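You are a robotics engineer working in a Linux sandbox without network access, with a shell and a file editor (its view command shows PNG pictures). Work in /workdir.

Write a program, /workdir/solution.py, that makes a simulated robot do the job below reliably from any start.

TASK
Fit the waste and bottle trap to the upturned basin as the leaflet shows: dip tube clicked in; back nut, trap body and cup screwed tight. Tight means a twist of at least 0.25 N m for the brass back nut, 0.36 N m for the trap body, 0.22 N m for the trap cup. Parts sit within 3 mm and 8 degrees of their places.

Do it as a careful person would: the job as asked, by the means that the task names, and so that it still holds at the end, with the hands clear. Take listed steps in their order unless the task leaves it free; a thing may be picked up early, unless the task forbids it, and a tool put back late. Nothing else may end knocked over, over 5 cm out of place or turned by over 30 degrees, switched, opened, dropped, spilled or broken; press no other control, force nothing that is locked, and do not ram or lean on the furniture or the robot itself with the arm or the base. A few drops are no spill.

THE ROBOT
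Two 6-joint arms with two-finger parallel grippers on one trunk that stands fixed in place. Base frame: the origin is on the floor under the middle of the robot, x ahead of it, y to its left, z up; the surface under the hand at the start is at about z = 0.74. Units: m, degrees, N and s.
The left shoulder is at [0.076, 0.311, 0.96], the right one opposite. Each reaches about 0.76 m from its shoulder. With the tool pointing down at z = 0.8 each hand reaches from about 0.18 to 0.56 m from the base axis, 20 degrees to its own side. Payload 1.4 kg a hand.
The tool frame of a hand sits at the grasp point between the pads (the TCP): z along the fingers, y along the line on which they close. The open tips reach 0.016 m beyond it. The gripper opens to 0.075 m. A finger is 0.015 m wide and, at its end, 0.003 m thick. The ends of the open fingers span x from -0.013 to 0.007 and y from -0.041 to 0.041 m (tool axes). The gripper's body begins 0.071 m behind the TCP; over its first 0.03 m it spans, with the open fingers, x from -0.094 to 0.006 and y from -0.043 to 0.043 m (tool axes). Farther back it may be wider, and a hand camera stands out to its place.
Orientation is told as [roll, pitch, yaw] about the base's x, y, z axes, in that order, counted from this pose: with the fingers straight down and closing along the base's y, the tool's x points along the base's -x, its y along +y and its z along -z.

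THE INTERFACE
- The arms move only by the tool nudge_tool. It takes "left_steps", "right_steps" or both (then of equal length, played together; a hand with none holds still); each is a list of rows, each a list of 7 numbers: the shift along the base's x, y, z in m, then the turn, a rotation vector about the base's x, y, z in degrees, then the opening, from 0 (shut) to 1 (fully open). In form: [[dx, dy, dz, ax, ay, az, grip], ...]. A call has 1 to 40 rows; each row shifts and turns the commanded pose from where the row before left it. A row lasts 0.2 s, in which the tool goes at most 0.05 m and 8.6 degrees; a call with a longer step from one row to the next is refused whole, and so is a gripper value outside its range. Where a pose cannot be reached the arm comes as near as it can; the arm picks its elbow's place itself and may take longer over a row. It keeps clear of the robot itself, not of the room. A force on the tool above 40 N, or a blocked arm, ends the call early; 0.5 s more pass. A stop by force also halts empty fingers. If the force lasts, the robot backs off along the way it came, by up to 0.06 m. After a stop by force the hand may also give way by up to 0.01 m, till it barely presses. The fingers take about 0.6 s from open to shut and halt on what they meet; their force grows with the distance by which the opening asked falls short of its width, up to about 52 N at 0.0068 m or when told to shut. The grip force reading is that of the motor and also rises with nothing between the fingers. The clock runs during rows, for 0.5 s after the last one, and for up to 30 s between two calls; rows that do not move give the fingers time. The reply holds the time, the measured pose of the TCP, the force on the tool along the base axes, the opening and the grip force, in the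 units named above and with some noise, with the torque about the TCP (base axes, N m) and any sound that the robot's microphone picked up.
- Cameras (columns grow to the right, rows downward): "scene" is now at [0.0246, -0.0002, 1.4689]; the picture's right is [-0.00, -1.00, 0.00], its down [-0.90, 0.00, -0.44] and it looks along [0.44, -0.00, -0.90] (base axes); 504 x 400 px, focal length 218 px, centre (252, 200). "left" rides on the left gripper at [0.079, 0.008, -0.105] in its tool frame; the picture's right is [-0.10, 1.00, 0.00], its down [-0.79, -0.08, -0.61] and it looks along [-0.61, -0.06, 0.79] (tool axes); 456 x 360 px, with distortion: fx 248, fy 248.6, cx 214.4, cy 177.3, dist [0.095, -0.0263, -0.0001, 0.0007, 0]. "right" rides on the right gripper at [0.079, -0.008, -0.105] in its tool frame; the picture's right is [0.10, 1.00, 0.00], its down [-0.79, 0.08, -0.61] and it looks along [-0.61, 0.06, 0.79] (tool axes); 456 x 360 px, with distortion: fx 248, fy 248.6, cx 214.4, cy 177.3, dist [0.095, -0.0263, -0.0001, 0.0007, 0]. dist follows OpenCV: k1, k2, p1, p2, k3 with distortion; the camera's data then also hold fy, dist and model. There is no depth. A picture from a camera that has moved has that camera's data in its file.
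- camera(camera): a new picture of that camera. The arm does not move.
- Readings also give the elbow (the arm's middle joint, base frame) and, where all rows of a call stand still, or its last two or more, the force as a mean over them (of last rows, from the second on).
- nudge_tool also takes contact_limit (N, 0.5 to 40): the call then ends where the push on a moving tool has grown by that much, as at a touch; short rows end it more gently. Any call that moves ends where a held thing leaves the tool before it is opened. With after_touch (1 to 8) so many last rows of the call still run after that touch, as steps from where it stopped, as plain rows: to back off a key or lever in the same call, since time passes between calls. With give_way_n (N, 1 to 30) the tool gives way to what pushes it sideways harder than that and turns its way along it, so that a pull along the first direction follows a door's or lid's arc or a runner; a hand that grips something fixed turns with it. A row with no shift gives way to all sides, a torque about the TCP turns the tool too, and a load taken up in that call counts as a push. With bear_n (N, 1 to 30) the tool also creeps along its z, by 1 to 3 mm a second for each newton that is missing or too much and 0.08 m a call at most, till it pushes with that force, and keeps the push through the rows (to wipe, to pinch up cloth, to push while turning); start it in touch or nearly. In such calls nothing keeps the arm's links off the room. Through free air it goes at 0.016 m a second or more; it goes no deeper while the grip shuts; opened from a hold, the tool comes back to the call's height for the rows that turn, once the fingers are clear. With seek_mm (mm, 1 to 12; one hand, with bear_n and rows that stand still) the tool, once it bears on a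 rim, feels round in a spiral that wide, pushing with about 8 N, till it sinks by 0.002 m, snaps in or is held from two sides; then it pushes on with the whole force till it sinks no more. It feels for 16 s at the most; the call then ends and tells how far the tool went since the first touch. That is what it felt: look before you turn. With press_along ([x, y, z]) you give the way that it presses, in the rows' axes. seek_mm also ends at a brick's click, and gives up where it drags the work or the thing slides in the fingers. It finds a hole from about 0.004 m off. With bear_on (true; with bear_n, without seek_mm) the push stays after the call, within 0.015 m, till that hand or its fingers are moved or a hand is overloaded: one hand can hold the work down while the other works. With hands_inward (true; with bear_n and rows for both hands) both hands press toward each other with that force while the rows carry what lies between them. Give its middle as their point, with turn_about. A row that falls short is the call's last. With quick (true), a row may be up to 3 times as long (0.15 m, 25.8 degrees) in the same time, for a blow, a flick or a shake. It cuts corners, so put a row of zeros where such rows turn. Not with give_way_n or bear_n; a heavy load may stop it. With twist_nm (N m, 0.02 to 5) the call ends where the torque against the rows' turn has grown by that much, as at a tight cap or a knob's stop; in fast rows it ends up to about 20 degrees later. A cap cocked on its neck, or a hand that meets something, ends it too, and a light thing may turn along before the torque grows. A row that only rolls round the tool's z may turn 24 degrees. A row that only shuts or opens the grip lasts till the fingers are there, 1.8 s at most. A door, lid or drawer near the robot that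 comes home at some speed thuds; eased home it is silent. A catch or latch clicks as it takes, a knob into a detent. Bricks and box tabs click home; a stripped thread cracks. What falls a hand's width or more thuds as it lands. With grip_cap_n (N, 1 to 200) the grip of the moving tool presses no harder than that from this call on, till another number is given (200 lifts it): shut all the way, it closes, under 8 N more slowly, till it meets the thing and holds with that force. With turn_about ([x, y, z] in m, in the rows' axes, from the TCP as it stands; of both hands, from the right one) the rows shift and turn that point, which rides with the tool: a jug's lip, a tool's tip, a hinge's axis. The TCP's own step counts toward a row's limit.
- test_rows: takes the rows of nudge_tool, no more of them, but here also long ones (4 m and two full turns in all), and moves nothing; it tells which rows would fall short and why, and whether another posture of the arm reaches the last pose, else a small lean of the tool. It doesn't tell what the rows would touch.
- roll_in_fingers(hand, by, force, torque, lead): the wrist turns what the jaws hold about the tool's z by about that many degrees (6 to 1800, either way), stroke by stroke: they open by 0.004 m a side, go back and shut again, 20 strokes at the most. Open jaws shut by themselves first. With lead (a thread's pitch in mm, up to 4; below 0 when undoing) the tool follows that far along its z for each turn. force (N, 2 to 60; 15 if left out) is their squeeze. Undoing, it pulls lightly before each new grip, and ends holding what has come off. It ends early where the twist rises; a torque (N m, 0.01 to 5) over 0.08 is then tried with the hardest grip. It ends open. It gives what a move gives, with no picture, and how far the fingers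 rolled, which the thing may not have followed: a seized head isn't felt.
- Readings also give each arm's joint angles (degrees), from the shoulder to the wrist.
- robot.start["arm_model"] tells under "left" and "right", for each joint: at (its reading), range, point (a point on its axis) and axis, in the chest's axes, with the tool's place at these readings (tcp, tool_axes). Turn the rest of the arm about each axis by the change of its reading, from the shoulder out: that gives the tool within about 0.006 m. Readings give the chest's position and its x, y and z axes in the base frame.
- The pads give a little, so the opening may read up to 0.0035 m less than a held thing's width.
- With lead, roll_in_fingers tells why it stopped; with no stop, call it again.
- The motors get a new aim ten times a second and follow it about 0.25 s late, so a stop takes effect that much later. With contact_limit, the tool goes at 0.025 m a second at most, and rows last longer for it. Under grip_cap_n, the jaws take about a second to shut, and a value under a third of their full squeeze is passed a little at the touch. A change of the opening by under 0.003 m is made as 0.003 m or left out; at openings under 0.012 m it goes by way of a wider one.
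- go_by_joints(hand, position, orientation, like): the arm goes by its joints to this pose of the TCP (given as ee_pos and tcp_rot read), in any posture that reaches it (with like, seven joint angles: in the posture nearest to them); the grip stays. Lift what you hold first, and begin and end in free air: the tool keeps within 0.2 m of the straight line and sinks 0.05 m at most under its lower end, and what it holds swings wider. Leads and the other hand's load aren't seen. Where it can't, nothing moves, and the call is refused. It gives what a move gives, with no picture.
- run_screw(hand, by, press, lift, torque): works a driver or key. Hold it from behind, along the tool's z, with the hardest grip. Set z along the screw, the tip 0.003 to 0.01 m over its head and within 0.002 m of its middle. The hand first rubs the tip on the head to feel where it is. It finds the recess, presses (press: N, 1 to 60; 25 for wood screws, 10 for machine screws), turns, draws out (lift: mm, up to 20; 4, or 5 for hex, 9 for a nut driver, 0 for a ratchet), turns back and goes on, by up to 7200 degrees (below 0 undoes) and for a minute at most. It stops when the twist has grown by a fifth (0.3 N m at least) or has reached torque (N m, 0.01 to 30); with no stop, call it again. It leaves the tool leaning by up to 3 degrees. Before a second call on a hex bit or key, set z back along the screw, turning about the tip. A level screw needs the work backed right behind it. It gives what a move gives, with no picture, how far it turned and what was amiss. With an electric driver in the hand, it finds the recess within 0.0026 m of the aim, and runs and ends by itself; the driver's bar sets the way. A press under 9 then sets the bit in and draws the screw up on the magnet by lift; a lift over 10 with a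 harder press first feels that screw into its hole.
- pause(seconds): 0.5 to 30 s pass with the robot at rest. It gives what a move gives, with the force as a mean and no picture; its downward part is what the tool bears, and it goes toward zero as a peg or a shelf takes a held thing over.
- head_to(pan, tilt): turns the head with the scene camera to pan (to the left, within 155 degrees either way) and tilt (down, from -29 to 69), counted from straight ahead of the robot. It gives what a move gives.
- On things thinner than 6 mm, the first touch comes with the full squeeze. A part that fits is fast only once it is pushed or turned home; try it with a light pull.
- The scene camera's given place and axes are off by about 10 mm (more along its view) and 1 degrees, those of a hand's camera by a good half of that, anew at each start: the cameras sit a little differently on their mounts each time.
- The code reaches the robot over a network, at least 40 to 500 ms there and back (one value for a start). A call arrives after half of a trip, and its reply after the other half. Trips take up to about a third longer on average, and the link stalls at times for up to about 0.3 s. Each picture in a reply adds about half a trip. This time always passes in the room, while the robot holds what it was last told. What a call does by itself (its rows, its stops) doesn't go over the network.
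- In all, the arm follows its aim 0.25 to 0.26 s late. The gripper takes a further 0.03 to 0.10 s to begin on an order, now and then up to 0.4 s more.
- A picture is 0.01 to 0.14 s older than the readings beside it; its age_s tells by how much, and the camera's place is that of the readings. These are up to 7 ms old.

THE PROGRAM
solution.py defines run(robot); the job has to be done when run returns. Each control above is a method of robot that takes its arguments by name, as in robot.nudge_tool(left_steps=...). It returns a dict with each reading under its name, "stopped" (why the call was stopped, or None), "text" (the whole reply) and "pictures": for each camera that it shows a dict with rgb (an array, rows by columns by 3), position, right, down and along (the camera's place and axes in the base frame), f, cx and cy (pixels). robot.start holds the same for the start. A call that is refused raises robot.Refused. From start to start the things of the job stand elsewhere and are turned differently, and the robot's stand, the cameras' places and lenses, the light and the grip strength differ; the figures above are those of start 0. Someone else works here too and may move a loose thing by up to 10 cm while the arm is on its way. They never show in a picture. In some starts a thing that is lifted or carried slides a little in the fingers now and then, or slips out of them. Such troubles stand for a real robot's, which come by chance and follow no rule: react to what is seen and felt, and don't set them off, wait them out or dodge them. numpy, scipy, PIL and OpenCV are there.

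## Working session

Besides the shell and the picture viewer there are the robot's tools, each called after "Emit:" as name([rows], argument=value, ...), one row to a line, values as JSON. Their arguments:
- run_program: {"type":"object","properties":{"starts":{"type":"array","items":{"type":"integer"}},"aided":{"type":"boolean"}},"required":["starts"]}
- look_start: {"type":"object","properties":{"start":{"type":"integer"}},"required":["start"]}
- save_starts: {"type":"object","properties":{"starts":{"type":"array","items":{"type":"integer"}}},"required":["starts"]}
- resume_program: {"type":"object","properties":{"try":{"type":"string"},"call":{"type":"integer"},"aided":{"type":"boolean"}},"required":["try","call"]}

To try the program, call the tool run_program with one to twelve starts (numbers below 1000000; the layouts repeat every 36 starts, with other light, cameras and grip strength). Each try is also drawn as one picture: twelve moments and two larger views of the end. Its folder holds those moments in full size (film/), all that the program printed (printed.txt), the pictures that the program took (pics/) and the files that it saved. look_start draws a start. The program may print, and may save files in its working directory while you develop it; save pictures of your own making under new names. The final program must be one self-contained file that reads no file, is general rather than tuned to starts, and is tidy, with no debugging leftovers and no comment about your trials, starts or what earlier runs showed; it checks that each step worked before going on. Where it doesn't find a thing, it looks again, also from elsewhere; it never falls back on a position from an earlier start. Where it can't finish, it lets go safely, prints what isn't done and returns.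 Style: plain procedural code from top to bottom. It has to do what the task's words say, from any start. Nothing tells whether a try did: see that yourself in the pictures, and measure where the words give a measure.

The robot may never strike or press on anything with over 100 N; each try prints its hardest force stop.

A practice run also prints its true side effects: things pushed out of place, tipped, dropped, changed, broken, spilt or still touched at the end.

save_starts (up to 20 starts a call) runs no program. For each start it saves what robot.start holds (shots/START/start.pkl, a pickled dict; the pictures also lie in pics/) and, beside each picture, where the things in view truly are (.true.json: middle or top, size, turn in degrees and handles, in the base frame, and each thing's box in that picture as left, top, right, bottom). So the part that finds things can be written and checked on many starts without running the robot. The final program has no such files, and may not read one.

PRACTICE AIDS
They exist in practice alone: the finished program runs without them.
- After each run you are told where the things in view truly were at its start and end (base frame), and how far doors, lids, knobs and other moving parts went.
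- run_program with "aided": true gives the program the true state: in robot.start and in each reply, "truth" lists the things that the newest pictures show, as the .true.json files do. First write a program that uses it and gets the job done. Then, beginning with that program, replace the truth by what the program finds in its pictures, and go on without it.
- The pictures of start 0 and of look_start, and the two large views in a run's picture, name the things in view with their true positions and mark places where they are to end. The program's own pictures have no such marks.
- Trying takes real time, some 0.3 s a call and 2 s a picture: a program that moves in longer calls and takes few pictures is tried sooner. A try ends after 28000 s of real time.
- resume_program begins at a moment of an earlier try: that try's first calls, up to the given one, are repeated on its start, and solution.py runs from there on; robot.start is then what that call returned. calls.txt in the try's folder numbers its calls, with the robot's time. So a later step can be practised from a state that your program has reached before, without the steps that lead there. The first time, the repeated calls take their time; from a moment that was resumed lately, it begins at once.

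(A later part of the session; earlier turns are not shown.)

```bash
cd /workdir && cat src/s1_arm.py
```

```text
"""Fits the waste and the bottle trap to the upturned basin, in the leaflet's order."""
import cv2
import numpy as np
from scipy.optimize import least_squares
from scipy.spatial.transform import Rotation

UP = np.array([0.0, 0.0, 1.0])
TABLE = 0.74
OPEN = 0.075
SIDE = {'left': 1.0, 'right': -1.0}
S = {}  # what is known of the robot and the table


# ---------------------------------------------------------------- geometry

def unit(v):
    return v / np.linalg.norm(v, axis=-1, keepdims=True).clip(1e-12)


def turn(v):
    v = np.asarray(v, float)
    return Rotation.from_rotvec(v.reshape(-1, 3)).as_matrix().reshape(v.shape + (3,))


def turn_of(R):
    return Rotation.from_matrix(R).as_rotvec()


def yawed(degrees):
    a = np.radians(np.asarray(degrees, float))
    c, s, zero = np.cos(a), np.sin(a), np.zeros_like(a)
    return np.stack([c, -s, zero, s, c, zero, zero, zero, zero + 1], -1).reshape(a.shape + (3, 3))


def yaw_of(v):
    return np.degrees(np.arctan2(v[..., 1], v[..., 0]))


def lean_of(v):
    """Degrees between a direction and the vertical."""
    return np.degrees(np.arccos(abs(v[..., 2]).clip(0, 1)))


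def wrap(degrees):
    return (degrees + 180) % 360 - 180


def apply(R, v):
    return (R @ np.asarray(v)[..., None])[..., 0]


def apart(a, b):
    """Distance as seen from above."""
    return np.linalg.norm((a - b)[..., :2], axis=-1)


def at_height(p, z):
    return p * [1, 1, 0] + np.asarray(z)[..., None] * UP


def combine(*values):
    """Every combination of the given values, as one flat array for each."""
    return [grid.ravel() for grid in np.meshgrid(*[np.asarray(v, float) for v in values])]


# ---------------------------------------------------------------- arm model

DOWN_POSE = np.diag([-1.0, 1.0, -1.0])
SHOULDER = {hand: np.array([0.06, 0.3 * side, 0.96]) for hand, side in SIDE.items()}
UPPER, FORE, FORE_BEND, WRIST = 0.264, np.hypot(0.245, 0.06), np.arctan2(0.06, 0.245), 0.074
ROLL_TO_TCP = np.array([0.044, 0.0, 0.1663])
Q_LOW = np.radians([-148, -88, 24, -88, 2, -118])
Q_HIGH = np.radians([173, 118, 175, 88, 178, 118])
ERROR_SCALE = np.r_[np.radians([0.7, 2.5, 2.5, 3, 1.5, 2]), [0.001] * 3, np.radians([1.5, 1, 1])]


def tilted(heading, tilt):
    """Tool axes with the closing line level and the fingers leaning toward the heading."""
    return yawed(heading) @ turn(np.radians(np.asarray(tilt, float))[..., None] * [0, -1, 0]) @ DOWN_POSE


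def heading_of(R):
    return wrap(yaw_of(R[..., 1]) - 90)


def bearing(hand, p):
    return yaw_of(p - SHOULDER[hand])


def arm_points(hand, q):
    """Elbow, wrist and the centre of the hand's joints. Joints: swing, shoulder, elbow, pitch, lean, roll."""
    swing, shoulder, elbow, wrist = np.moveaxis(q, -1, 0)[:4]
    fore, pitch = shoulder + elbow - np.pi / 2 - FORE_BEND, shoulder + elbow + wrist - np.pi
    out = 0.02 + np.cumsum([UPPER * np.sin(shoulder), FORE * np.cos(fore), -WRIST * np.sin(pitch)], 0)
    z = np.cumsum([UPPER * np.cos(shoulder), -FORE * np.sin(fore), -WRIST * np.cos(pitch)], 0)
    return SHOULDER[hand] + np.stack([out * np.cos(swing), out * np.sin(swing), z], -1)


def forward(hand, q):
    angles = np.stack([q[..., 0], q[..., 1:4].sum(-1) - np.pi, np.pi / 2 - q[..., 4]], -1)
    R = Rotation.from_euler('ZYX', angles).as_matrix() @ yawed(-np.degrees(q[..., 5])) @ DOWN_POSE
    return arm_points(hand, q)[2] + R @ ROLL_TO_TCP, R


def inverse(hand, p, R):
    centre = p - R @ ROLL_TO_TCP - SHOULDER[hand]
    swing = yaw_of(centre)
    M = yawed(-swing) @ R @ DOWN_POSE
    pitch = np.arctan2(M[..., 0, 2], M[..., 2, 2])
    pitch = np.where(pitch > 2, pitch - 2 * np.pi, pitch)
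    out = np.hypot(centre[..., 0], centre[..., 1]) - 0.02 + WRIST * np.sin(pitch)
    z = centre[..., 2] + WRIST * np.cos(pitch)
    bend = np.arccos(np.clip((out ** 2 + z ** 2 - UPPER ** 2 - FORE ** 2) / (2 * UPPER * FORE), -1, 1))
    shoulder = np.arctan2(out, z) - np.arctan2(FORE * np.sin(bend), UPPER + FORE * np.cos(bend))
    elbow = bend + FORE_BEND
    lean = np.pi / 2 + np.arcsin(np.clip(M[..., 1, 2], -1, 1))
    roll = -np.arctan2(M[..., 1, 0], M[..., 1, 1])
    return np.stack([np.radians(swing), shoulder, elbow, pitch + np.pi - shoulder - elbow, lean, roll], -1)


def margin(q):
    return np.degrees(np.minimum(q - Q_LOW, Q_HIGH - q).min(-1))


def joint_error(q, errors):
    """What the joints truly differ from their readings: zero offsets and sag under the arm's weight."""
    d = np.zeros_like(q) + errors[:6]
    d[..., 1] += errors[9] * np.sin(q[..., 1])
    d[..., 2] += errors[10] * np.sin(q[..., 1] + q[..., 2] - FORE_BEND)
    d[..., 3] += errors[11] * np.sin(q[..., 1:4].sum(-1)) * np.sin(q[..., 4])
    return d


def true_pose(hand, q, errors=None):
    errors = S['errors'][hand] if errors is None else errors
    p, R = forward(hand, q + joint_error(q, errors))
    return p + R @ errors[6:9], R


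def solve(hand, p, R):
    """Joint readings at which the tool truly has this pose."""
    errors = S['errors'][hand]
    q = inverse(hand, p - R @ errors[6:9], R)
    return q - joint_error(q - joint_error(q, errors), errors)


def read_pose(hand):
    R = Rotation.from_euler('xyz', S['reply'][hand + '_tcp_rot'], degrees=True).as_matrix() @ DOWN_POSE
    return np.array(S['reply'][hand + '_ee_pos'], float), R


def joints(hand):
    return inverse(hand, *read_pose(hand))


def pose(hand):
    return true_pose(hand, joints(hand))


def width(hand):
    return S['reply'][hand + '_grip_width']


def twist(hand):
    """Torque that resists a clockwise turn about the vertical through the tool."""
    return S['reply'][hand + '_wrist_torque'][2]


# ---------------------------------------------------------------- moving

SAG = np.radians([0, -0.21, -0.17, 0, 0, 0])
FRICTION = np.radians([0.42, -0.08, 0.99, 0.86, 0.81, 0.69])
FRICTION_PER_METRE = np.radians([0, 3.66, 0, 0, 0, 0])
STIFFNESS = np.array([80, 80, 80, 10, 10, 10])  # N m per radian
LEAST_MOVE = np.radians([1.0, -1.2, 1.5, -1.5, 1.5, 1.5])


def send(hand, aims, rest=3, **options):
    """Play joint aims as rows of the tool. False if the arm was stopped or fell short."""
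    rows, (p0, R0) = [], forward(hand, S['aim'][hand])
    for aim in aims:
        p, R = forward(hand, aim)
        step = np.r_[p - p0, np.degrees(turn_of(R @ R0.T))]
        n = int(max(np.linalg.norm(step[:3]) / 0.049, np.linalg.norm(step[3:]) / 8.5)) + 1
        rows += [[*(step / n).tolist(), S['grip'][hand]]] * n
        p0, R0, S['aim'][hand] = p, R, aim
    rows += [[0, 0, 0, 0, 0, 0, S['grip'][hand]]] * rest
    S['heard'] = ''
    for first in range(0, len(rows), 40):
        reply = S['reply'] = S['robot'].nudge_tool(**{hand + '_steps': rows[first:first + 40]}, **options)
        note(reply)  # dev
        S['heard'] += reply['text']
        if reply['stopped'] or 'as far as the arm can' in reply['text']:
            S['aim'][hand], S['lead'][hand] = joints(hand), np.zeros(6)
            return False
    return True


def follow(hand, qs, bias=0.0, **options):
    """Go through joint postures, leading each joint by as much as friction makes it trail."""
    last, lead, aims = joints(hand), S['lead'][hand], []
    for q, extra in zip(qs, bias + 0 * qs):
        step = np.where(abs(q - last) > np.radians(0.04), q - last, 0)
        friction = FRICTION + FRICTION_PER_METRE * apart(arm_points(hand, q)[2], SHOULDER[hand])
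        lead = np.where(step != 0, SAG + np.sign(step) * friction, lead)
        last = last + step
        aims.append(q + lead + extra)
    S['lead'][hand] = lead
    return send(hand, aims, **options)


def go(hand, p, R, step=0.01, **options):
    """Go in a straight line."""
    p0, R0 = pose(hand)
    v = turn_of(R @ R0.T)
    n = int(max(np.linalg.norm(p - p0) / step, np.degrees(np.linalg.norm(v)) / 6)) + 1
    u = np.arange(1, n + 1)[:, None] / n
    qs = solve(hand, p0 + u * (p - p0), turn(u * v) @ R0)
    return follow(hand, qs.clip(Q_LOW + 0.03, Q_HIGH - 0.03), **options)


def lift(hand, height):
    p, R = pose(hand)
    return go(hand, p + UP * height, R)


def helix(p, R, axis, degrees, rises):
    """A pose turned about a vertical axis and raised."""
    Y = yawed(degrees)
    return axis + apply(Y, p - axis) + np.asarray(rises)[..., None] * UP, Y @ R


def stroke(hand, p, R, axis, straight=0.0, bias=0.0):
    """Rise and come down to a pose with a slight turn about a vertical axis, the last stretch straight.

    Every joint then ends a move of its own, so none sticks. Gives by how much the joints missed the pose.
    """
    rises = np.linspace(straight + 0.03, 0, int(straight / 0.005) + 11)
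    share = (rises - straight).clip(0) / 0.03
    for twirl in (15, 7, -7, 0):
        qs = solve(hand, *helix(p, R, axis, share * twirl, rises))
        if margin(qs).min() > 2:
            break
    span = qs[0] - solve(hand, p + UP * straight, R)
    way = np.sign(np.where(abs(span) > np.radians(0.3), span, LEAST_MOVE))
    qs += share[:, None] * (way * np.maximum(abs(span), abs(LEAST_MOVE)) - span)
    up = qs[rises > min(pose(hand)[0][2] - p[2] + 0.004, rises[0] - 0.001)][::3][::-1]
    follow(hand, np.vstack([up, qs[:1], qs]).clip(Q_LOW + 0.03, Q_HIGH - 0.03), bias)
    return qs[-1] - joints(hand)


def come_to(hand, p, R, axis, straight, bias, tolerance):
    """Stroke down to a pose till the hand is there, ready to go on along that axis."""
    for _ in range(4):
        miss = stroke(hand, p, R, axis, straight, bias)
        off = (pose(hand)[0] + pose(hand)[1] @ (R.T @ (axis - p)) - axis) * [1, 1, 0.7]
        say('    off', mm(off)) if np.linalg.norm(off) > tolerance and DEV.get('offs') else None  # dev
        if np.linalg.norm(off) < tolerance:
            break
        bias = np.clip(bias + 0.7 * miss, -0.025, 0.025)
    say('    OFF', mm(off)) if np.linalg.norm(off) > tolerance else None  # dev
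    S['line'] = dict(p=p, R=R, axis=axis, bias=bias)


def spiral(hand, degrees, depth, force=0.0, **options):
    """Go on clockwise about the axis and down it, leading the joints for a push straight down."""
    line, n = S['line'], int(max(abs(degrees) / 3.2, abs(depth) / 0.003, force / 3)) + 1
    u = np.arange(1, n + 1) / n
    p, R = helix(line['p'], line['R'], line['axis'], -degrees * u, -depth * u)
    qs = solve(hand, p, R).clip(Q_LOW + 0.02, Q_HIGH - 0.02)
    rise = (forward(hand, qs[:, None] + 1e-5 * np.eye(6))[0] - forward(hand, qs)[0][:, None])[..., 2] / 1e-5
    push = line.get('force', 0) + u * (force - line.get('force', 0))
    done = follow(hand, qs, line['bias'] - push[:, None] * rise / STIFFNESS, **options)
    line.update(zip('pR', (p[-1], R[-1]) if done else pose(hand)), force=force * done)
    return done


def held_up_by(hand):
    """How far the hand is above where it was told to be."""
    return pose(hand)[0][2] - S['line']['p'][2]


def set_grip(hand, opening, force=200, rows=4):
    S['grip'][hand] = float(np.clip(opening / OPEN, 0, 1))
    send(hand, [], rest=rows, grip_cap_n=force)
    return width(hand)
```

```bash
cd /workdir && cat src/s2_vision.py
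```

```text
# ---------------------------------------------------------------- shapes of the parts

def ring(inner, outer, foot, top):
    return [(inner, foot), (outer, foot), (outer, top), (inner, top)]


def solid(profile, branch_at=None, hexagon=False, smooth=(), oval=(1, 1)):
    """A turned solid from its corners (radius, height) in mm, anticlockwise. A branch lies along the part's x."""
    P = np.array(profile, float)
    low = P[:, 1].min() - 100
    air = np.ones((int(np.ptp(P[:, 1]) * 4) + 801, int(P[:, 0].max() * 4) + 401), np.uint8)
    cv2.fillPoly(air, [np.round((P - [0, low]) * 64).astype(np.int32)], 0, shift=4)
    gap = (cv2.distanceTransform(air, cv2.DIST_L2, 5) - cv2.distanceTransform(1 - air, cv2.DIST_L2, 5)) / 4000
    axes = np.eye(3) if branch_at is None else turn([0, np.pi / 2, 0])
    return dict(P=P / 1000, gap=gap, low=low / 1000, origin=UP * (branch_at or 0) / 1000, axes=axes,
                hexagon=hexagon, smooth=smooth, oval=np.r_[oval, 1])


ROUND = [(28 + 2 * np.sin(a), 2 - 2 * np.cos(a)) for a in (np.arange(12) + 0.5) * np.pi / 6]
SHAPE = dict(
    rubber=[solid(ring(24, 29.5, 0.7, 5.3))],
    white=[solid(ring(24, 29.5, 0.6, 2.4))],
    red=[solid(ring(14, 20, 0.6, 2.4))],
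    blue=[solid(ROUND, smooth=range(12))],
    collar=[solid(ring(24, 29, 0.5, 19.5)), solid(ring(7.2, 9.2, 28, 51.5), branch_at=10)],
    nut=[solid(ring(23.7, 29.5, 0, 1.8)), solid(ring(23.7, 26.5, 1, 11), hexagon=True)],
    tube=[solid(ring(14.3, 16.1, 0.3, 79.7))],
    cup=[solid([(26, 0), (30, 0), (30, 37.5), (25.2, 46), (0, 46), (0, 43), (26, 43)])],
    body=[solid([(21.2, 0), (26.9, 0), (26.9, 15), (23.8, 15), (23.8, 18.5), (29.1, 22.5), (29.1, 57.5),
                 (26, 57.5), (26, 70), (22.1, 70)]),
          solid([(14, 26), (16.6, 26), (16.6, 39.7), (17.5, 39.7), (17.5, 58), (14, 58)], branch_at=39)],
    waste=[solid([(12, -62), (22.4, -62), (22.4, -16), (19.6, -15.5), (19.6, -2.7), (14, -2.7), (14, 0), (12, 0)])],
    basin=[solid([(0, -132), (132, -132), (132, -130), (124, -130), (120, -112), (110, -90), (95, -76), (70, -67),
                  (40, -63), (0, -62)], smooth=range(4, 9))])
BORE = 0.012
HEX_FROM = 0.0245  # radius beyond which the nut is six-sided


def kind(key):
    return key.split()[-1]


def hex_stretch(angle):
    return 1 / np.cos((angle + np.pi / 6) % (np.pi / 3) - np.pi / 6)


def distance(shape, c, A, X):
    """Distance of points from a shape at (c, A): below zero inside it, 0.1 m at the most."""
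    gap = np.full(X.shape[:-1], 0.1)
    for s in shape:
        L = ((X - c) @ A - s['origin']) @ s['axes'] / s['oval']
        r = np.hypot(L[..., 0], L[..., 1])
        if s['hexagon']:
            r = np.maximum(r / hex_stretch(np.arctan2(L[..., 1], L[..., 0])), np.minimum(r, HEX_FROM))
        i = ((L[..., 2] - s['low']) * 4000 + 0.5).astype(int).clip(0, s['gap'].shape[0] - 1)
        j = (r * 4000 + 0.5).astype(int).clip(0, s['gap'].shape[1] - 1)
        gap = np.minimum(gap, s['gap'][i, j])
    return gap


def solid_edges(s, eye):
    """Rims and side lines of a solid that face the eye: points, tangents, outward directions (zero on creases)."""
    P, edges = s['P'], []
    side = np.roll(P, -1, 0) - P
    face = unit(np.c_[side[:, 1], -side[:, 0]])
    for i, (r, z) in enumerate(P):
        n = int(2 * np.pi * r / 0.003)
        if n:
            a = (np.arange(n) + 0.5) * 2 * np.pi / n
            x = np.c_[r * np.cos(a), r * np.sin(a), np.full(n, z)]
            if s['hexagon'] and r > HEX_FROM:
                x[:, :2] *= hex_stretch(a)[:, None]
                a = np.round(a / (np.pi / 3)) * np.pi / 3
            n0, n1 = [np.c_[f[0] * np.cos(a), f[0] * np.sin(a), np.full(n, f[1])] for f in (face[i - 1], face[i])]
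            seen0, seen1 = (n0 * (eye - x)).sum(1) > 0, (n1 * (eye - x)).sum(1) > 0
            convex = face[i - 1, 0] * face[i, 1] > face[i - 1, 1] * face[i, 0]
            keep = (seen0 ^ seen1) & convex if i in s['smooth'] else seen0 | seen1 if convex else seen0 & seen1
            outward = (n0 + n1) * (seen0 ^ seen1)[:, None]
            edges.append((x[keep], np.c_[-np.sin(a), np.cos(a), 0 * a][keep], outward[keep]))
        n = int(np.linalg.norm(side[i]) / 0.003 + 0.5)
        if n and face[i, 0] > 0.05 and not s['hexagon']:
            cos = (face[i, 0] * r + face[i, 1] * (z - eye[2])) / (face[i, 0] * np.hypot(*eye[:2]) + 1e-9)
            along = P[i] + (np.arange(n)[:, None] + 0.5) / n * side[i]
            for sign in (-1, 1) if abs(cos) < 1 else ():
                a = np.arctan2(eye[1], eye[0]) + sign * np.arccos(cos)
                plane = np.array([[np.cos(a), np.sin(a), 0], UP])
                edges.append((along @ plane, np.tile(unit(side[i]) @ plane, (n, 1)), np.tile(face[i] @ plane, (n, 1))))
    return [np.concatenate(v) for v in zip(*edges)]


def outline(shape, c, A, eye, others=()):
    """The edges of a shape that neither it nor the other shapes hide from the eye."""
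    edges = []
    for s in shape:
        B, origin = A @ s['axes'], c + A @ s['origin']
        X, T, O = solid_edges(s, (eye - origin) @ B)
        edges.append((X * s['oval'] @ B.T + origin, T * s['oval'] @ B.T, O @ B.T))
    X, T, O = [np.concatenate(v) for v in zip(*edges)]
    steps = np.r_[np.arange(0.0005, 0.02, 0.001), np.arange(0.02, 0.09, 0.002)]
    sight = X[:, None] + unit(eye - X)[:, None] * steps[:, None]
    seen = np.all([distance(*thing, sight).min(1) > -0.0003 for thing in [(shape, c, A), *others]], 0)
    return X[seen], T[seen], O[seen]


# ---------------------------------------------------------------- pictures

def edge_maps(image):
    gx, gy = [cv2.Sobel(image, cv2.CV_32F, *d, scale=1 / 8).reshape(*image.shape[:2], -1) for d in ((1, 0), (0, 1))]
    xx, yy, xy = (gx * gx).mean(2), (gy * gy).mean(2), (gx * gy).mean(2)
    return dict(gx=gx, gy=gy, flow=np.dstack([xx - yy, 2 * xy]) / (xx + yy + 4)[..., None])


def make_view(picture):
    rgb = picture['rgb'].astype(np.float32)
    tint = np.log(cv2.GaussianBlur(rgb, (0, 0), 1.0) + 4)
    return dict(edge_maps(cv2.GaussianBlur(np.sqrt(rgb + 8) * 16, (0, 0), 0.8)), grey=rgb.mean(2),
                warm=tint[..., 0] - tint[..., 1], cool=tint[..., 2] - tint[..., 1], light=tint.mean(2),
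                eye=np.array(picture['position'], float),
                axes=Rotation.from_matrix([picture['right'], picture['down'], picture['along']]).as_matrix(),
                f=np.array([picture['f'], picture.get('fy', picture['f'])]),
                centre=np.array([picture['cx'], picture['cy']]), k=np.array(picture.get('dist', [0, 0]))[:2],
                free=np.pad(np.ones(np.subtract(rgb.shape[:2], 6), np.float32), 3))


def project(view, X):
    v = (X - view['eye']) @ view['axes'].T
    u = v[..., :2] / v[..., 2:].clip(0.005)
    r2 = (u * u).sum(-1, keepdims=True).clip(0, 2.5)
    return u * (1 + view['k'][0] * r2 + view['k'][1] * r2 * r2) * view['f'] + view['centre']


def ray(view, px):
    u = bent = (np.asarray(px, float) - view['centre']) / view['f']
    for _ in range(6):
        r2 = (u * u).sum(-1, keepdims=True)
        u = bent / (1 + view['k'][0] * r2 + view['k'][1] * r2 * r2)
    return unit(np.concatenate([u, np.ones_like(u[..., :1])], -1) @ view['axes'])


def on_level(view, px, z):
    d = ray(view, px)
    return view['eye'] + d * (z - view['eye'][2]) / d[..., 2:]


def sample(image, px, how=cv2.INTER_LINEAR):
    flat = px.reshape(-1, 2).astype(np.float32)
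    grid = np.pad(flat, ((0, 1024 - len(flat) % 1024), (0, 0))).reshape(-1, 1024, 2)
    values = cv2.remap(image, grid, None, how).reshape((-1,) + image.shape[2:])
    return values[:len(flat)].reshape(px.shape[:-1] + image.shape[2:])


def flatten(view, X, T, O):
    """Edge points in the picture, with their outward normals."""
    px = project(view, X)
    n = unit(project(view, X + T * 1e-4) - px)[..., ::-1] * [1, -1]
    inward = ((project(view, X + O * 1e-4) - px) * n).sum(-1, keepdims=True) < 0
    return px, np.where(inward, -n, n)


def find_edges(view, px, n, reach):
    """How far along its normal each point is from an edge in the picture, and how sure that is."""
    steps = np.arange(-reach - 0.5, reach + 0.51, 0.5)
    gx, gy = [sample(view[g], px[:, None] + steps[:, None] * n[:, None], cv2.INTER_CUBIC) for g in ('gx', 'gy')]
    nx, ny = n[:, 0, None, None], n[:, 1, None, None]
    along, across = [np.sqrt((g ** 2).mean(2)) for g in (gx * nx + gy * ny, gy * nx - gx * ny)]
    peak = (along[:, 1:-1] >= along[:, :-2]) & (along[:, 1:-1] > along[:, 2:])
    power = (along - 1.2 * across)[:, 1:-1].clip(0) * peak
    row, best = np.arange(len(px)), (np.sqrt(power) * np.exp(-0.5 * (steps[1:-1] / reach) ** 2)).argmax(1)
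    a, b, c = [along[row, best + k] for k in range(3)]
    sure = power[row, best] ** 2 / (power[row, best] ** 2 + 4) * (sample(view['free'], px) > 0.99)
    return steps[best + 1] + 0.25 * ((a - c) / (a - 2 * b + c - 1e-6)).clip(-1, 1), sure


def slopes(view, X, n, c):
    """How the edge points move along their normals as the shape shifts and turns about c."""
    px = project(view, X)
    G = np.stack([((project(view, X + d * 1e-5) - px) * n).sum(1) * 1e5 for d in np.eye(3)], 1)
    return np.c_[G, np.cross(X - c, G)]


def refine(view, shape, c, A, loose, others=()):
    """Fit an outline to the picture's edges. loose: the expected error of place (m) and of turn (degrees)."""
    c0, A0 = c, A
    W = np.diag(1 / np.r_[np.broadcast_to(loose[0], 3), np.radians(np.broadcast_to(loose[1], 3))] ** 2)
    for reach in (4, 3, 2, 1.5, 1.5):
        X, T, O = outline(shape, c, A, view['eye'], others)
        px, n = flatten(view, X, T, O)
        off, sure = find_edges(view, px, n, reach)
        J, worth = slopes(view, X, n, c), np.where(O.any(1), 1, 0.6)
        away, d = np.r_[c - c0, turn_of(A @ A0.T)], np.zeros(6)
        for _ in range(6):
            w = sure * worth / (1 + ((off - J @ d) / (0.3 * reach)) ** 2) ** 2
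            d = np.linalg.solve(J.T @ (J * w[:, None]) + W, J.T @ (w * off) - W @ away)
        c, A = c + d[:3], turn(d[3:]) @ A
    seen = worth * (sample(view['free'], px) > 0.99)
    fit = dict(c=c, A=A, match=(sure * worth * (abs(off - J @ d) < 0.8)).sum() / (seen.sum() + 3), seen=seen.sum())
    fit['dbg'] = px, w  # dev
    return fit


def shadow(view, shape, c, A):
    """The pixels that a shape covers."""
    covered = np.zeros(view['grey'].shape, np.uint8)
    a = np.arange(25) * np.pi / 12
    for s in shape:
        rims = np.array([np.c_[r * np.cos(a), r * np.sin(a), 0 * a + z] for r, z in s['P']]) * s['oval']
        rims = (project(view, c + (rims @ s['axes'].T + s['origin']) @ A.T).clip(-2000, 2000) * 16).astype(np.int32)
        for i in range(len(rims)):
            for k in range(24):
                cv2.fillConvexPoly(covered, cv2.convexHull(rims[[i - 1, i], k:k + 2].reshape(4, 2)), 1, shift=4)
    return covered


def agreement(view, shape, c, A):
    """How well a shape covers what is not table there, and nothing else: 1 at best, or where the table is not read."""
    if 'off' not in view:
        return 1.0
    covered, free = shadow(view, shape, c, A), view['free'] > 0
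    core = (cv2.erode(covered, np.ones((3, 3))) > 0) & free
    around = (cv2.dilate(covered, np.ones((17, 17))) > cv2.dilate(covered, np.ones((5, 5)))) & free
    thing = view['off'] > 1
    return (thing[core].sum() - thing[around].sum()) / max(core.sum(), 0.3 * covered.sum(), 10)


def search(view, shape, poses, span, depths, cue, others):
    """Slide an outline over the picture; cue is a map that is high on the thing. Gives the best (score, c, A)."""
    cue = cv2.GaussianBlur(cue, (0, 0), 1.2)
    rise = np.dstack([cv2.Sobel(cue, cv2.CV_32F, *d, scale=1 / 8) for d in ((1, 0), (0, 1))])
    rise /= np.sqrt((rise * rise).sum(2, keepdims=True) + 0.02 ** 2)
    maps = np.dstack([cv2.GaussianBlur(view['flow'], (0, 0), 1.0) * 1.4, rise, np.full_like(view['free'], -0.15)])
    m = int(span * view['f'][0] / np.linalg.norm(poses[0][0] - view['eye'])) + 1
    maps, found = np.pad(maps * view['free'][..., None], ((2 * m, 2 * m), (2 * m, 2 * m), (0, 0))), []
    for c, A in poses:
        X, T, O = [v[::max(1, len(v) // 130)] for v in outline(shape, c, A, view['eye'], others)]
        worth = np.where(O.any(1), 1, 0.5)
        for depth in depths:
            c1 = view['eye'] + (c - view['eye']) * depth
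            px, n = flatten(view, X + c1 - c, T, O)
            weights = np.c_[(n[:, 0] ** 2 - n[:, 1] ** 2) * worth, 2 * n[:, 0] * n[:, 1] * worth,
                            -n * O.any(1)[:, None], worth].astype(np.float32)
            score = np.zeros((2 * m + 1, 2 * m + 1), np.float32)
            for (x, y), weight in zip(np.round(px).astype(int) + 2 * m, weights):
                if m <= x < maps.shape[1] - m and m <= y < maps.shape[0] - m:
                    score += maps[y - m:y + m + 1, x - m:x + m + 1] @ weight
            y, x = np.unravel_index(score.argmax(), score.shape)
            d0, d = unit(c1 - view['eye']), ray(view, project(view, c1) + [x - m, y - m])
            c1, A1 = view['eye'] + d * np.linalg.norm(c1 - view['eye']), turn(np.cross(d0, d) * 0.5) @ A
            found.append((score.max() / (worth.sum() + 1e-6) + 2 * agreement(view, shape, c1, A1), c1, A1))
    best = []
    for score, c1, A1 in sorted(found, key=lambda f: -f[0]):
        if all(np.linalg.norm(project(view, c1) - project(view, c2)) > 4 or np.linalg.norm(turn_of(A1 @ A2.T)) > 0.3
               for _, c2, A2 in best):
            best.append((score, c1, A1))
    return best[:4]


def locate(view, name, poses, span=0.025, loose=(0.02, 8), others=(), depths=(0.9, 0.95, 1, 1.05, 1.1), shape=None):
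    """The best fit of a part's outline near the poses in which it is expected."""
    shape = shape or SHAPE[name]
    cues = dict(blue=view['cool'] - view['warm'], rubber=-view['light'], red=view['warm'], nut=view['warm'] - view['cool'])
    cue = cues.get(name, view['light'] * 0.3)
    if name in ('red', 'blue'):
        view = dict(view, **edge_maps(cue * 96))
    if 'off' in view:
        cue = view['off'].clip(0, 2) * 0.1
    starts = search(view, shape, poses, span, depths, cue, others)
    starts.append((starts[-1][0], *poses[0]))
    fits = [dict(refine(view, shape, c, A, loose, others), score=score) for score, c, A in starts]
    for fit in fits:
        fit['agreement'] = agreement(view, shape, fit['c'], fit['A'])
    fit = max(fits, key=lambda f: f['match'] + f['agreement'] + 0.4 * f['score'])
    show_fit(view, name, fit)  # dev
    return fit


def find_bore(view, c, span):
    """The waste's bore, a dark disc, near where it is expected: its centre, and how well it matches."""
    a = np.arange(48) * np.pi / 24
    spokes = np.c_[np.cos(a), np.sin(a), 0 * a]
    rim, n = flatten(view, c + BORE * spokes, np.cross(UP, spokes), spokes)
    middle, light = rim.mean(0), np.log(cv2.GaussianBlur(view['grey'], (0, 0), 0.7) + 8)
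    m = int(span * view['f'][0] / np.linalg.norm(c - view['eye'])) + 1
    shifts, scales = np.stack(combine(*[range(-m, m + 1)] * 2), 1)[:, None], np.array([0.88, 0.94, 1, 1.06, 1.12])
    scores = []
    for scale in scales:
        px = middle + shifts + (rim - middle) * scale
        inner, core = sample(light, px - 1.5 * n), sample(light, middle + shifts + (rim - middle) * 0.5)
        step = (sample(light, px + 1.5 * n) - inner).clip(None, 0.8) * sample(view['free'], px)
        scores.append(step.mean(1) - abs(np.c_[inner, core] - np.median(core, 1)[:, None]).clip(0, 0.5).mean(1))
    k, i = np.unravel_index(np.argmax(scores), np.shape(scores))
    c = view['eye'] + ray(view, project(view, c) + shifts[i, 0]) * np.linalg.norm(c - view['eye']) / scales[k]
    steps = np.arange(-3.5, 3.55, 0.1)
    for _ in range(2):
        rim, n = flatten(view, c + BORE * spokes, np.cross(UP, spokes), spokes)
        grey = sample(view['grey'], rim[:, None] + steps[:, None] * n[:, None], cv2.INTER_CUBIC)
        half = (grey[:, 5:15].mean(1, keepdims=True).clip(np.median(grey[:, 5:15])) + np.percentile(grey[:, 50:58].mean(1), 35)) / 2
        off = steps[((grey > half) & (steps > -2.45)).argmax(1)] - 0.05
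        J = slopes(view, c + BORE * spokes, n, c)[:, :3]
        d = least_squares(lambda d: J @ d / 1000 - off, np.zeros(3), loss='cauchy', f_scale=0.25)
        c = c + d.x / 1000
    fit = dict(c=c, A=np.eye(3), match=(abs(d.fun) < 0.5).mean() * min(1, np.max(scores) / 0.3))
    show_fit(view, 'bore', dict(fit, dbg=(rim, abs(d.fun) < 0.5)))  # dev
    return fit


def off_table(view, area):
    """How far each pixel's tint is from the green of the table: 1 and more on things. area: where the table may be."""
    tint = np.dstack([view['warm'], view['cool']])
    green = area & (tint.sum(2) < np.percentile(tint.sum(2)[area], 25))
    usual = np.median(tint[green], 0)
    for _ in range(3):
        weight = cv2.GaussianBlur(green.astype(np.float32), (0, 0), 14)[..., None]
        local = (cv2.GaussianBlur(tint * green[..., None], (0, 0), 14) + 0.01 * usual) / (weight + 0.01)
        off = ((tint - np.minimum(local, usual + 0.1)) / [0.1, 0.16]).max(2)
        green = area & (cv2.erode((off < 0.6).astype(np.uint8), np.ones((3, 3))) > 0)
    return off.astype(np.float32)


# ---------------------------------------------------------------- hand cameras and the arms' errors

FINGER = np.array([(-38.6, 0, -30.6), (-18.9, 0, 0), (-5.9, 0, 14.8), (-2.4, 0, 15.6), (6, 1.5, 19.3),
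                   (7.4, 6.3, -14.1), (8.7, 12.6, -32.9), (10.3, 19.5, -54), (14.5, 16.7, -64.5)]) / 1000
FINGER_ROOT = np.array([(14, 20, -70), (-20, 30, -70), (-60, 0, -55)]) / 1000
PALM = np.array([(8, -90, -66), (8, 0, -66), (8, 90, -66), (8, 90, -120), (8, 0, -160), (8, -90, -120)]) / 1000


def find_mount(hand, views):
    """Where a camera truly sits on its hand, from the outline of the open fingers."""
    s = SIDE[hand]
    eye = np.array([0.079, 0.008 * s, -0.105])
    axes = Rotation.from_matrix([[-0.1 * s, 0.995, 0], [-0.787, -0.079 * s, -0.612], [-0.609, -0.061 * s, 0.791]])
    camera, X, T = dict(views[0], eye=eye, axes=axes.as_matrix()), [], []
    for sign in (1, -1):
        corners = (FINGER + [0, OPEN / 2, 0]) * [1, sign, 1]
        for a, b in zip(corners, corners[1:]):
            n = max(2, int(np.linalg.norm(b - a) / 0.002))
            X.append(a + (b - a) * (np.arange(n)[:, None] + 0.5) / n)
            T.append(np.tile(unit(b - a), (n, 1)))
    X, T = np.concatenate(X), np.concatenate(T)
    shifts = np.stack(combine(*[np.arange(-0.018, 0.0181, 0.0012)] * 3), 1)
    flow = sample(cv2.GaussianBlur(sum(v['flow'] for v in views), (0, 0), 0.8), project(camera, X[::3] + shifts[:, None]))
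    nx, ny = flatten(camera, X, T, T * 0)[1][::3].T
    c, A = shifts[(flow[..., 0] * (nx * nx - ny * ny) + flow[..., 1] * 2 * nx * ny).mean(1).argmax()], np.eye(3)
    W = np.diag(1 / np.repeat([0.006, 0.008], 3) ** 2)
    for reach in (3, 3, 2, 2, 1.5, 1.5):
        px, n = flatten(camera, X @ A.T + c, T @ A.T, T * 0)
        J = np.tile(slopes(camera, X @ A.T + c, n, c), (len(views), 1))
        off, sure = map(np.concatenate, zip(*[find_edges(v, px, n, reach) for v in views]))
        w = sure / (1 + (off / (0.4 * reach)) ** 2) ** 2 * 3 / len(views)
        d = np.linalg.solve(J.T @ (J * w[:, None]) + W, J.T @ (w * off) - W @ np.r_[c, turn_of(A)])
        c, A = c + d[:3], turn(d[3:]) @ A
    say('mount', hand, (c * 1e3).round(1), '%.2f' % (sure * (abs(off) < 0.8)).mean())  # dev
    return (eye - c) @ A, camera['axes'] @ A


def placed(view):
    """A hand camera's view, put where the camera truly was by what is now known of the arm."""
    p, R = true_pose(view['hand'], view['q'])
    eye, axes = S['mount'][view['hand']]
    return dict(view, p=p, R=R, eye=p + R @ eye, axes=axes @ R.T)


def mask_hand(view, opening):
    free = view['free'].copy()
    finger = np.vstack([FINGER, FINGER_ROOT]) + [0, opening / 2, 0]
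    for corners in (finger, finger * [1, -1, 1], PALM):
        cv2.fillPoly(free, [np.round(project(view, corners @ view['R'].T + view['p'])).astype(np.int32)], 0)
    return dict(view, free=cv2.erode(free, np.ones((5, 5), np.uint8)))


def look(hand):
    reply = S['robot'].camera(camera=hand)
    view = make_view(reply['pictures'][hand])
    eye, axes = S['told mount'][hand]
    R = view['axes'].T @ axes
    view.update(hand=hand, q=inverse(hand, view['eye'] - R @ eye, R))
    keep_picture(view, reply)  # dev
    return mask_hand(placed(view), width(hand))


def learn(view, label, point, level, match, normal=None):
    """Keep a sighting of a point at a known height, and fit the arms' errors to all sightings.

    Sightings with the same label are of the same point; normal is a direction that is truly vertical.
    A picture tells a direction much better than a distance. Gives the point in the corrected frame.
    """
    far = max(1, np.linalg.norm(point - view['eye']) / 0.13)
    weights = 1 / (0.0006 * far), min(1, match) ** 4 / (0.0008 * far ** 2), min(1, match) ** 2 / (0.008 * far)
    upright = np.zeros(3) if normal is None else normal @ view['R']
    S['sightings'].append((view['hand'], view['q'], (point - view['p']) @ view['R'], unit(point - view['eye']) @ view['R'],
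                           upright, label, level, *weights))
    hands, qs, points, rays, normals, labels, levels, across, along, steady = map(np.array, zip(*S['sightings']))
    same = (labels[:, None] == labels).astype(float)

    def compare(u):
        P, R, anchors = np.zeros_like(points), np.zeros((len(points), 3, 3)), [u]
        for hand, errors in zip(SIDE, u.reshape(2, -1) * ERROR_SCALE):
            mine, home = hands == hand, np.radians([-15 * SIDE[hand], 15, 110, 55, 90, 0])
            p, R1 = true_pose(hand, np.vstack([qs[mine], home]), errors)
            P[mine], R[mine] = p[:-1], R1[:-1]
            anchors.append((p[-1] - forward(hand, home)[0]) / 0.004)
        X, d = P + apply(R, points) - levels[:, None] * UP, apply(R, rays)
        W = across[:, None, None] * np.eye(3) + (along - across)[:, None, None] * d[:, None] * d[:, :, None]
        M = (W @ W)[:, :2]
        shared = np.linalg.solve(np.tensordot(same, M[..., :2], 1), (same @ apply(M, X))[..., None])[..., 0]
        miss = X - np.c_[shared, 0 * levels]
        off = np.c_[apply(W, miss), apply(R, normals)[:, :2] * steady[:, None]].ravel()
        return np.concatenate(anchors + [off / (1 + (off / 2.5) ** 2) ** 0.25]), X[-1] + level * UP - d[-1] * (miss[-1] @ d[-1])

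    u = least_squares(lambda u: compare(u)[0], np.concatenate([S['errors'][hand] / ERROR_SCALE for hand in SIDE]), max_nfev=8).x
    S['errors'] = dict(zip(SIDE, u.reshape(2, -1) * ERROR_SCALE))
    return compare(u)[1]
```

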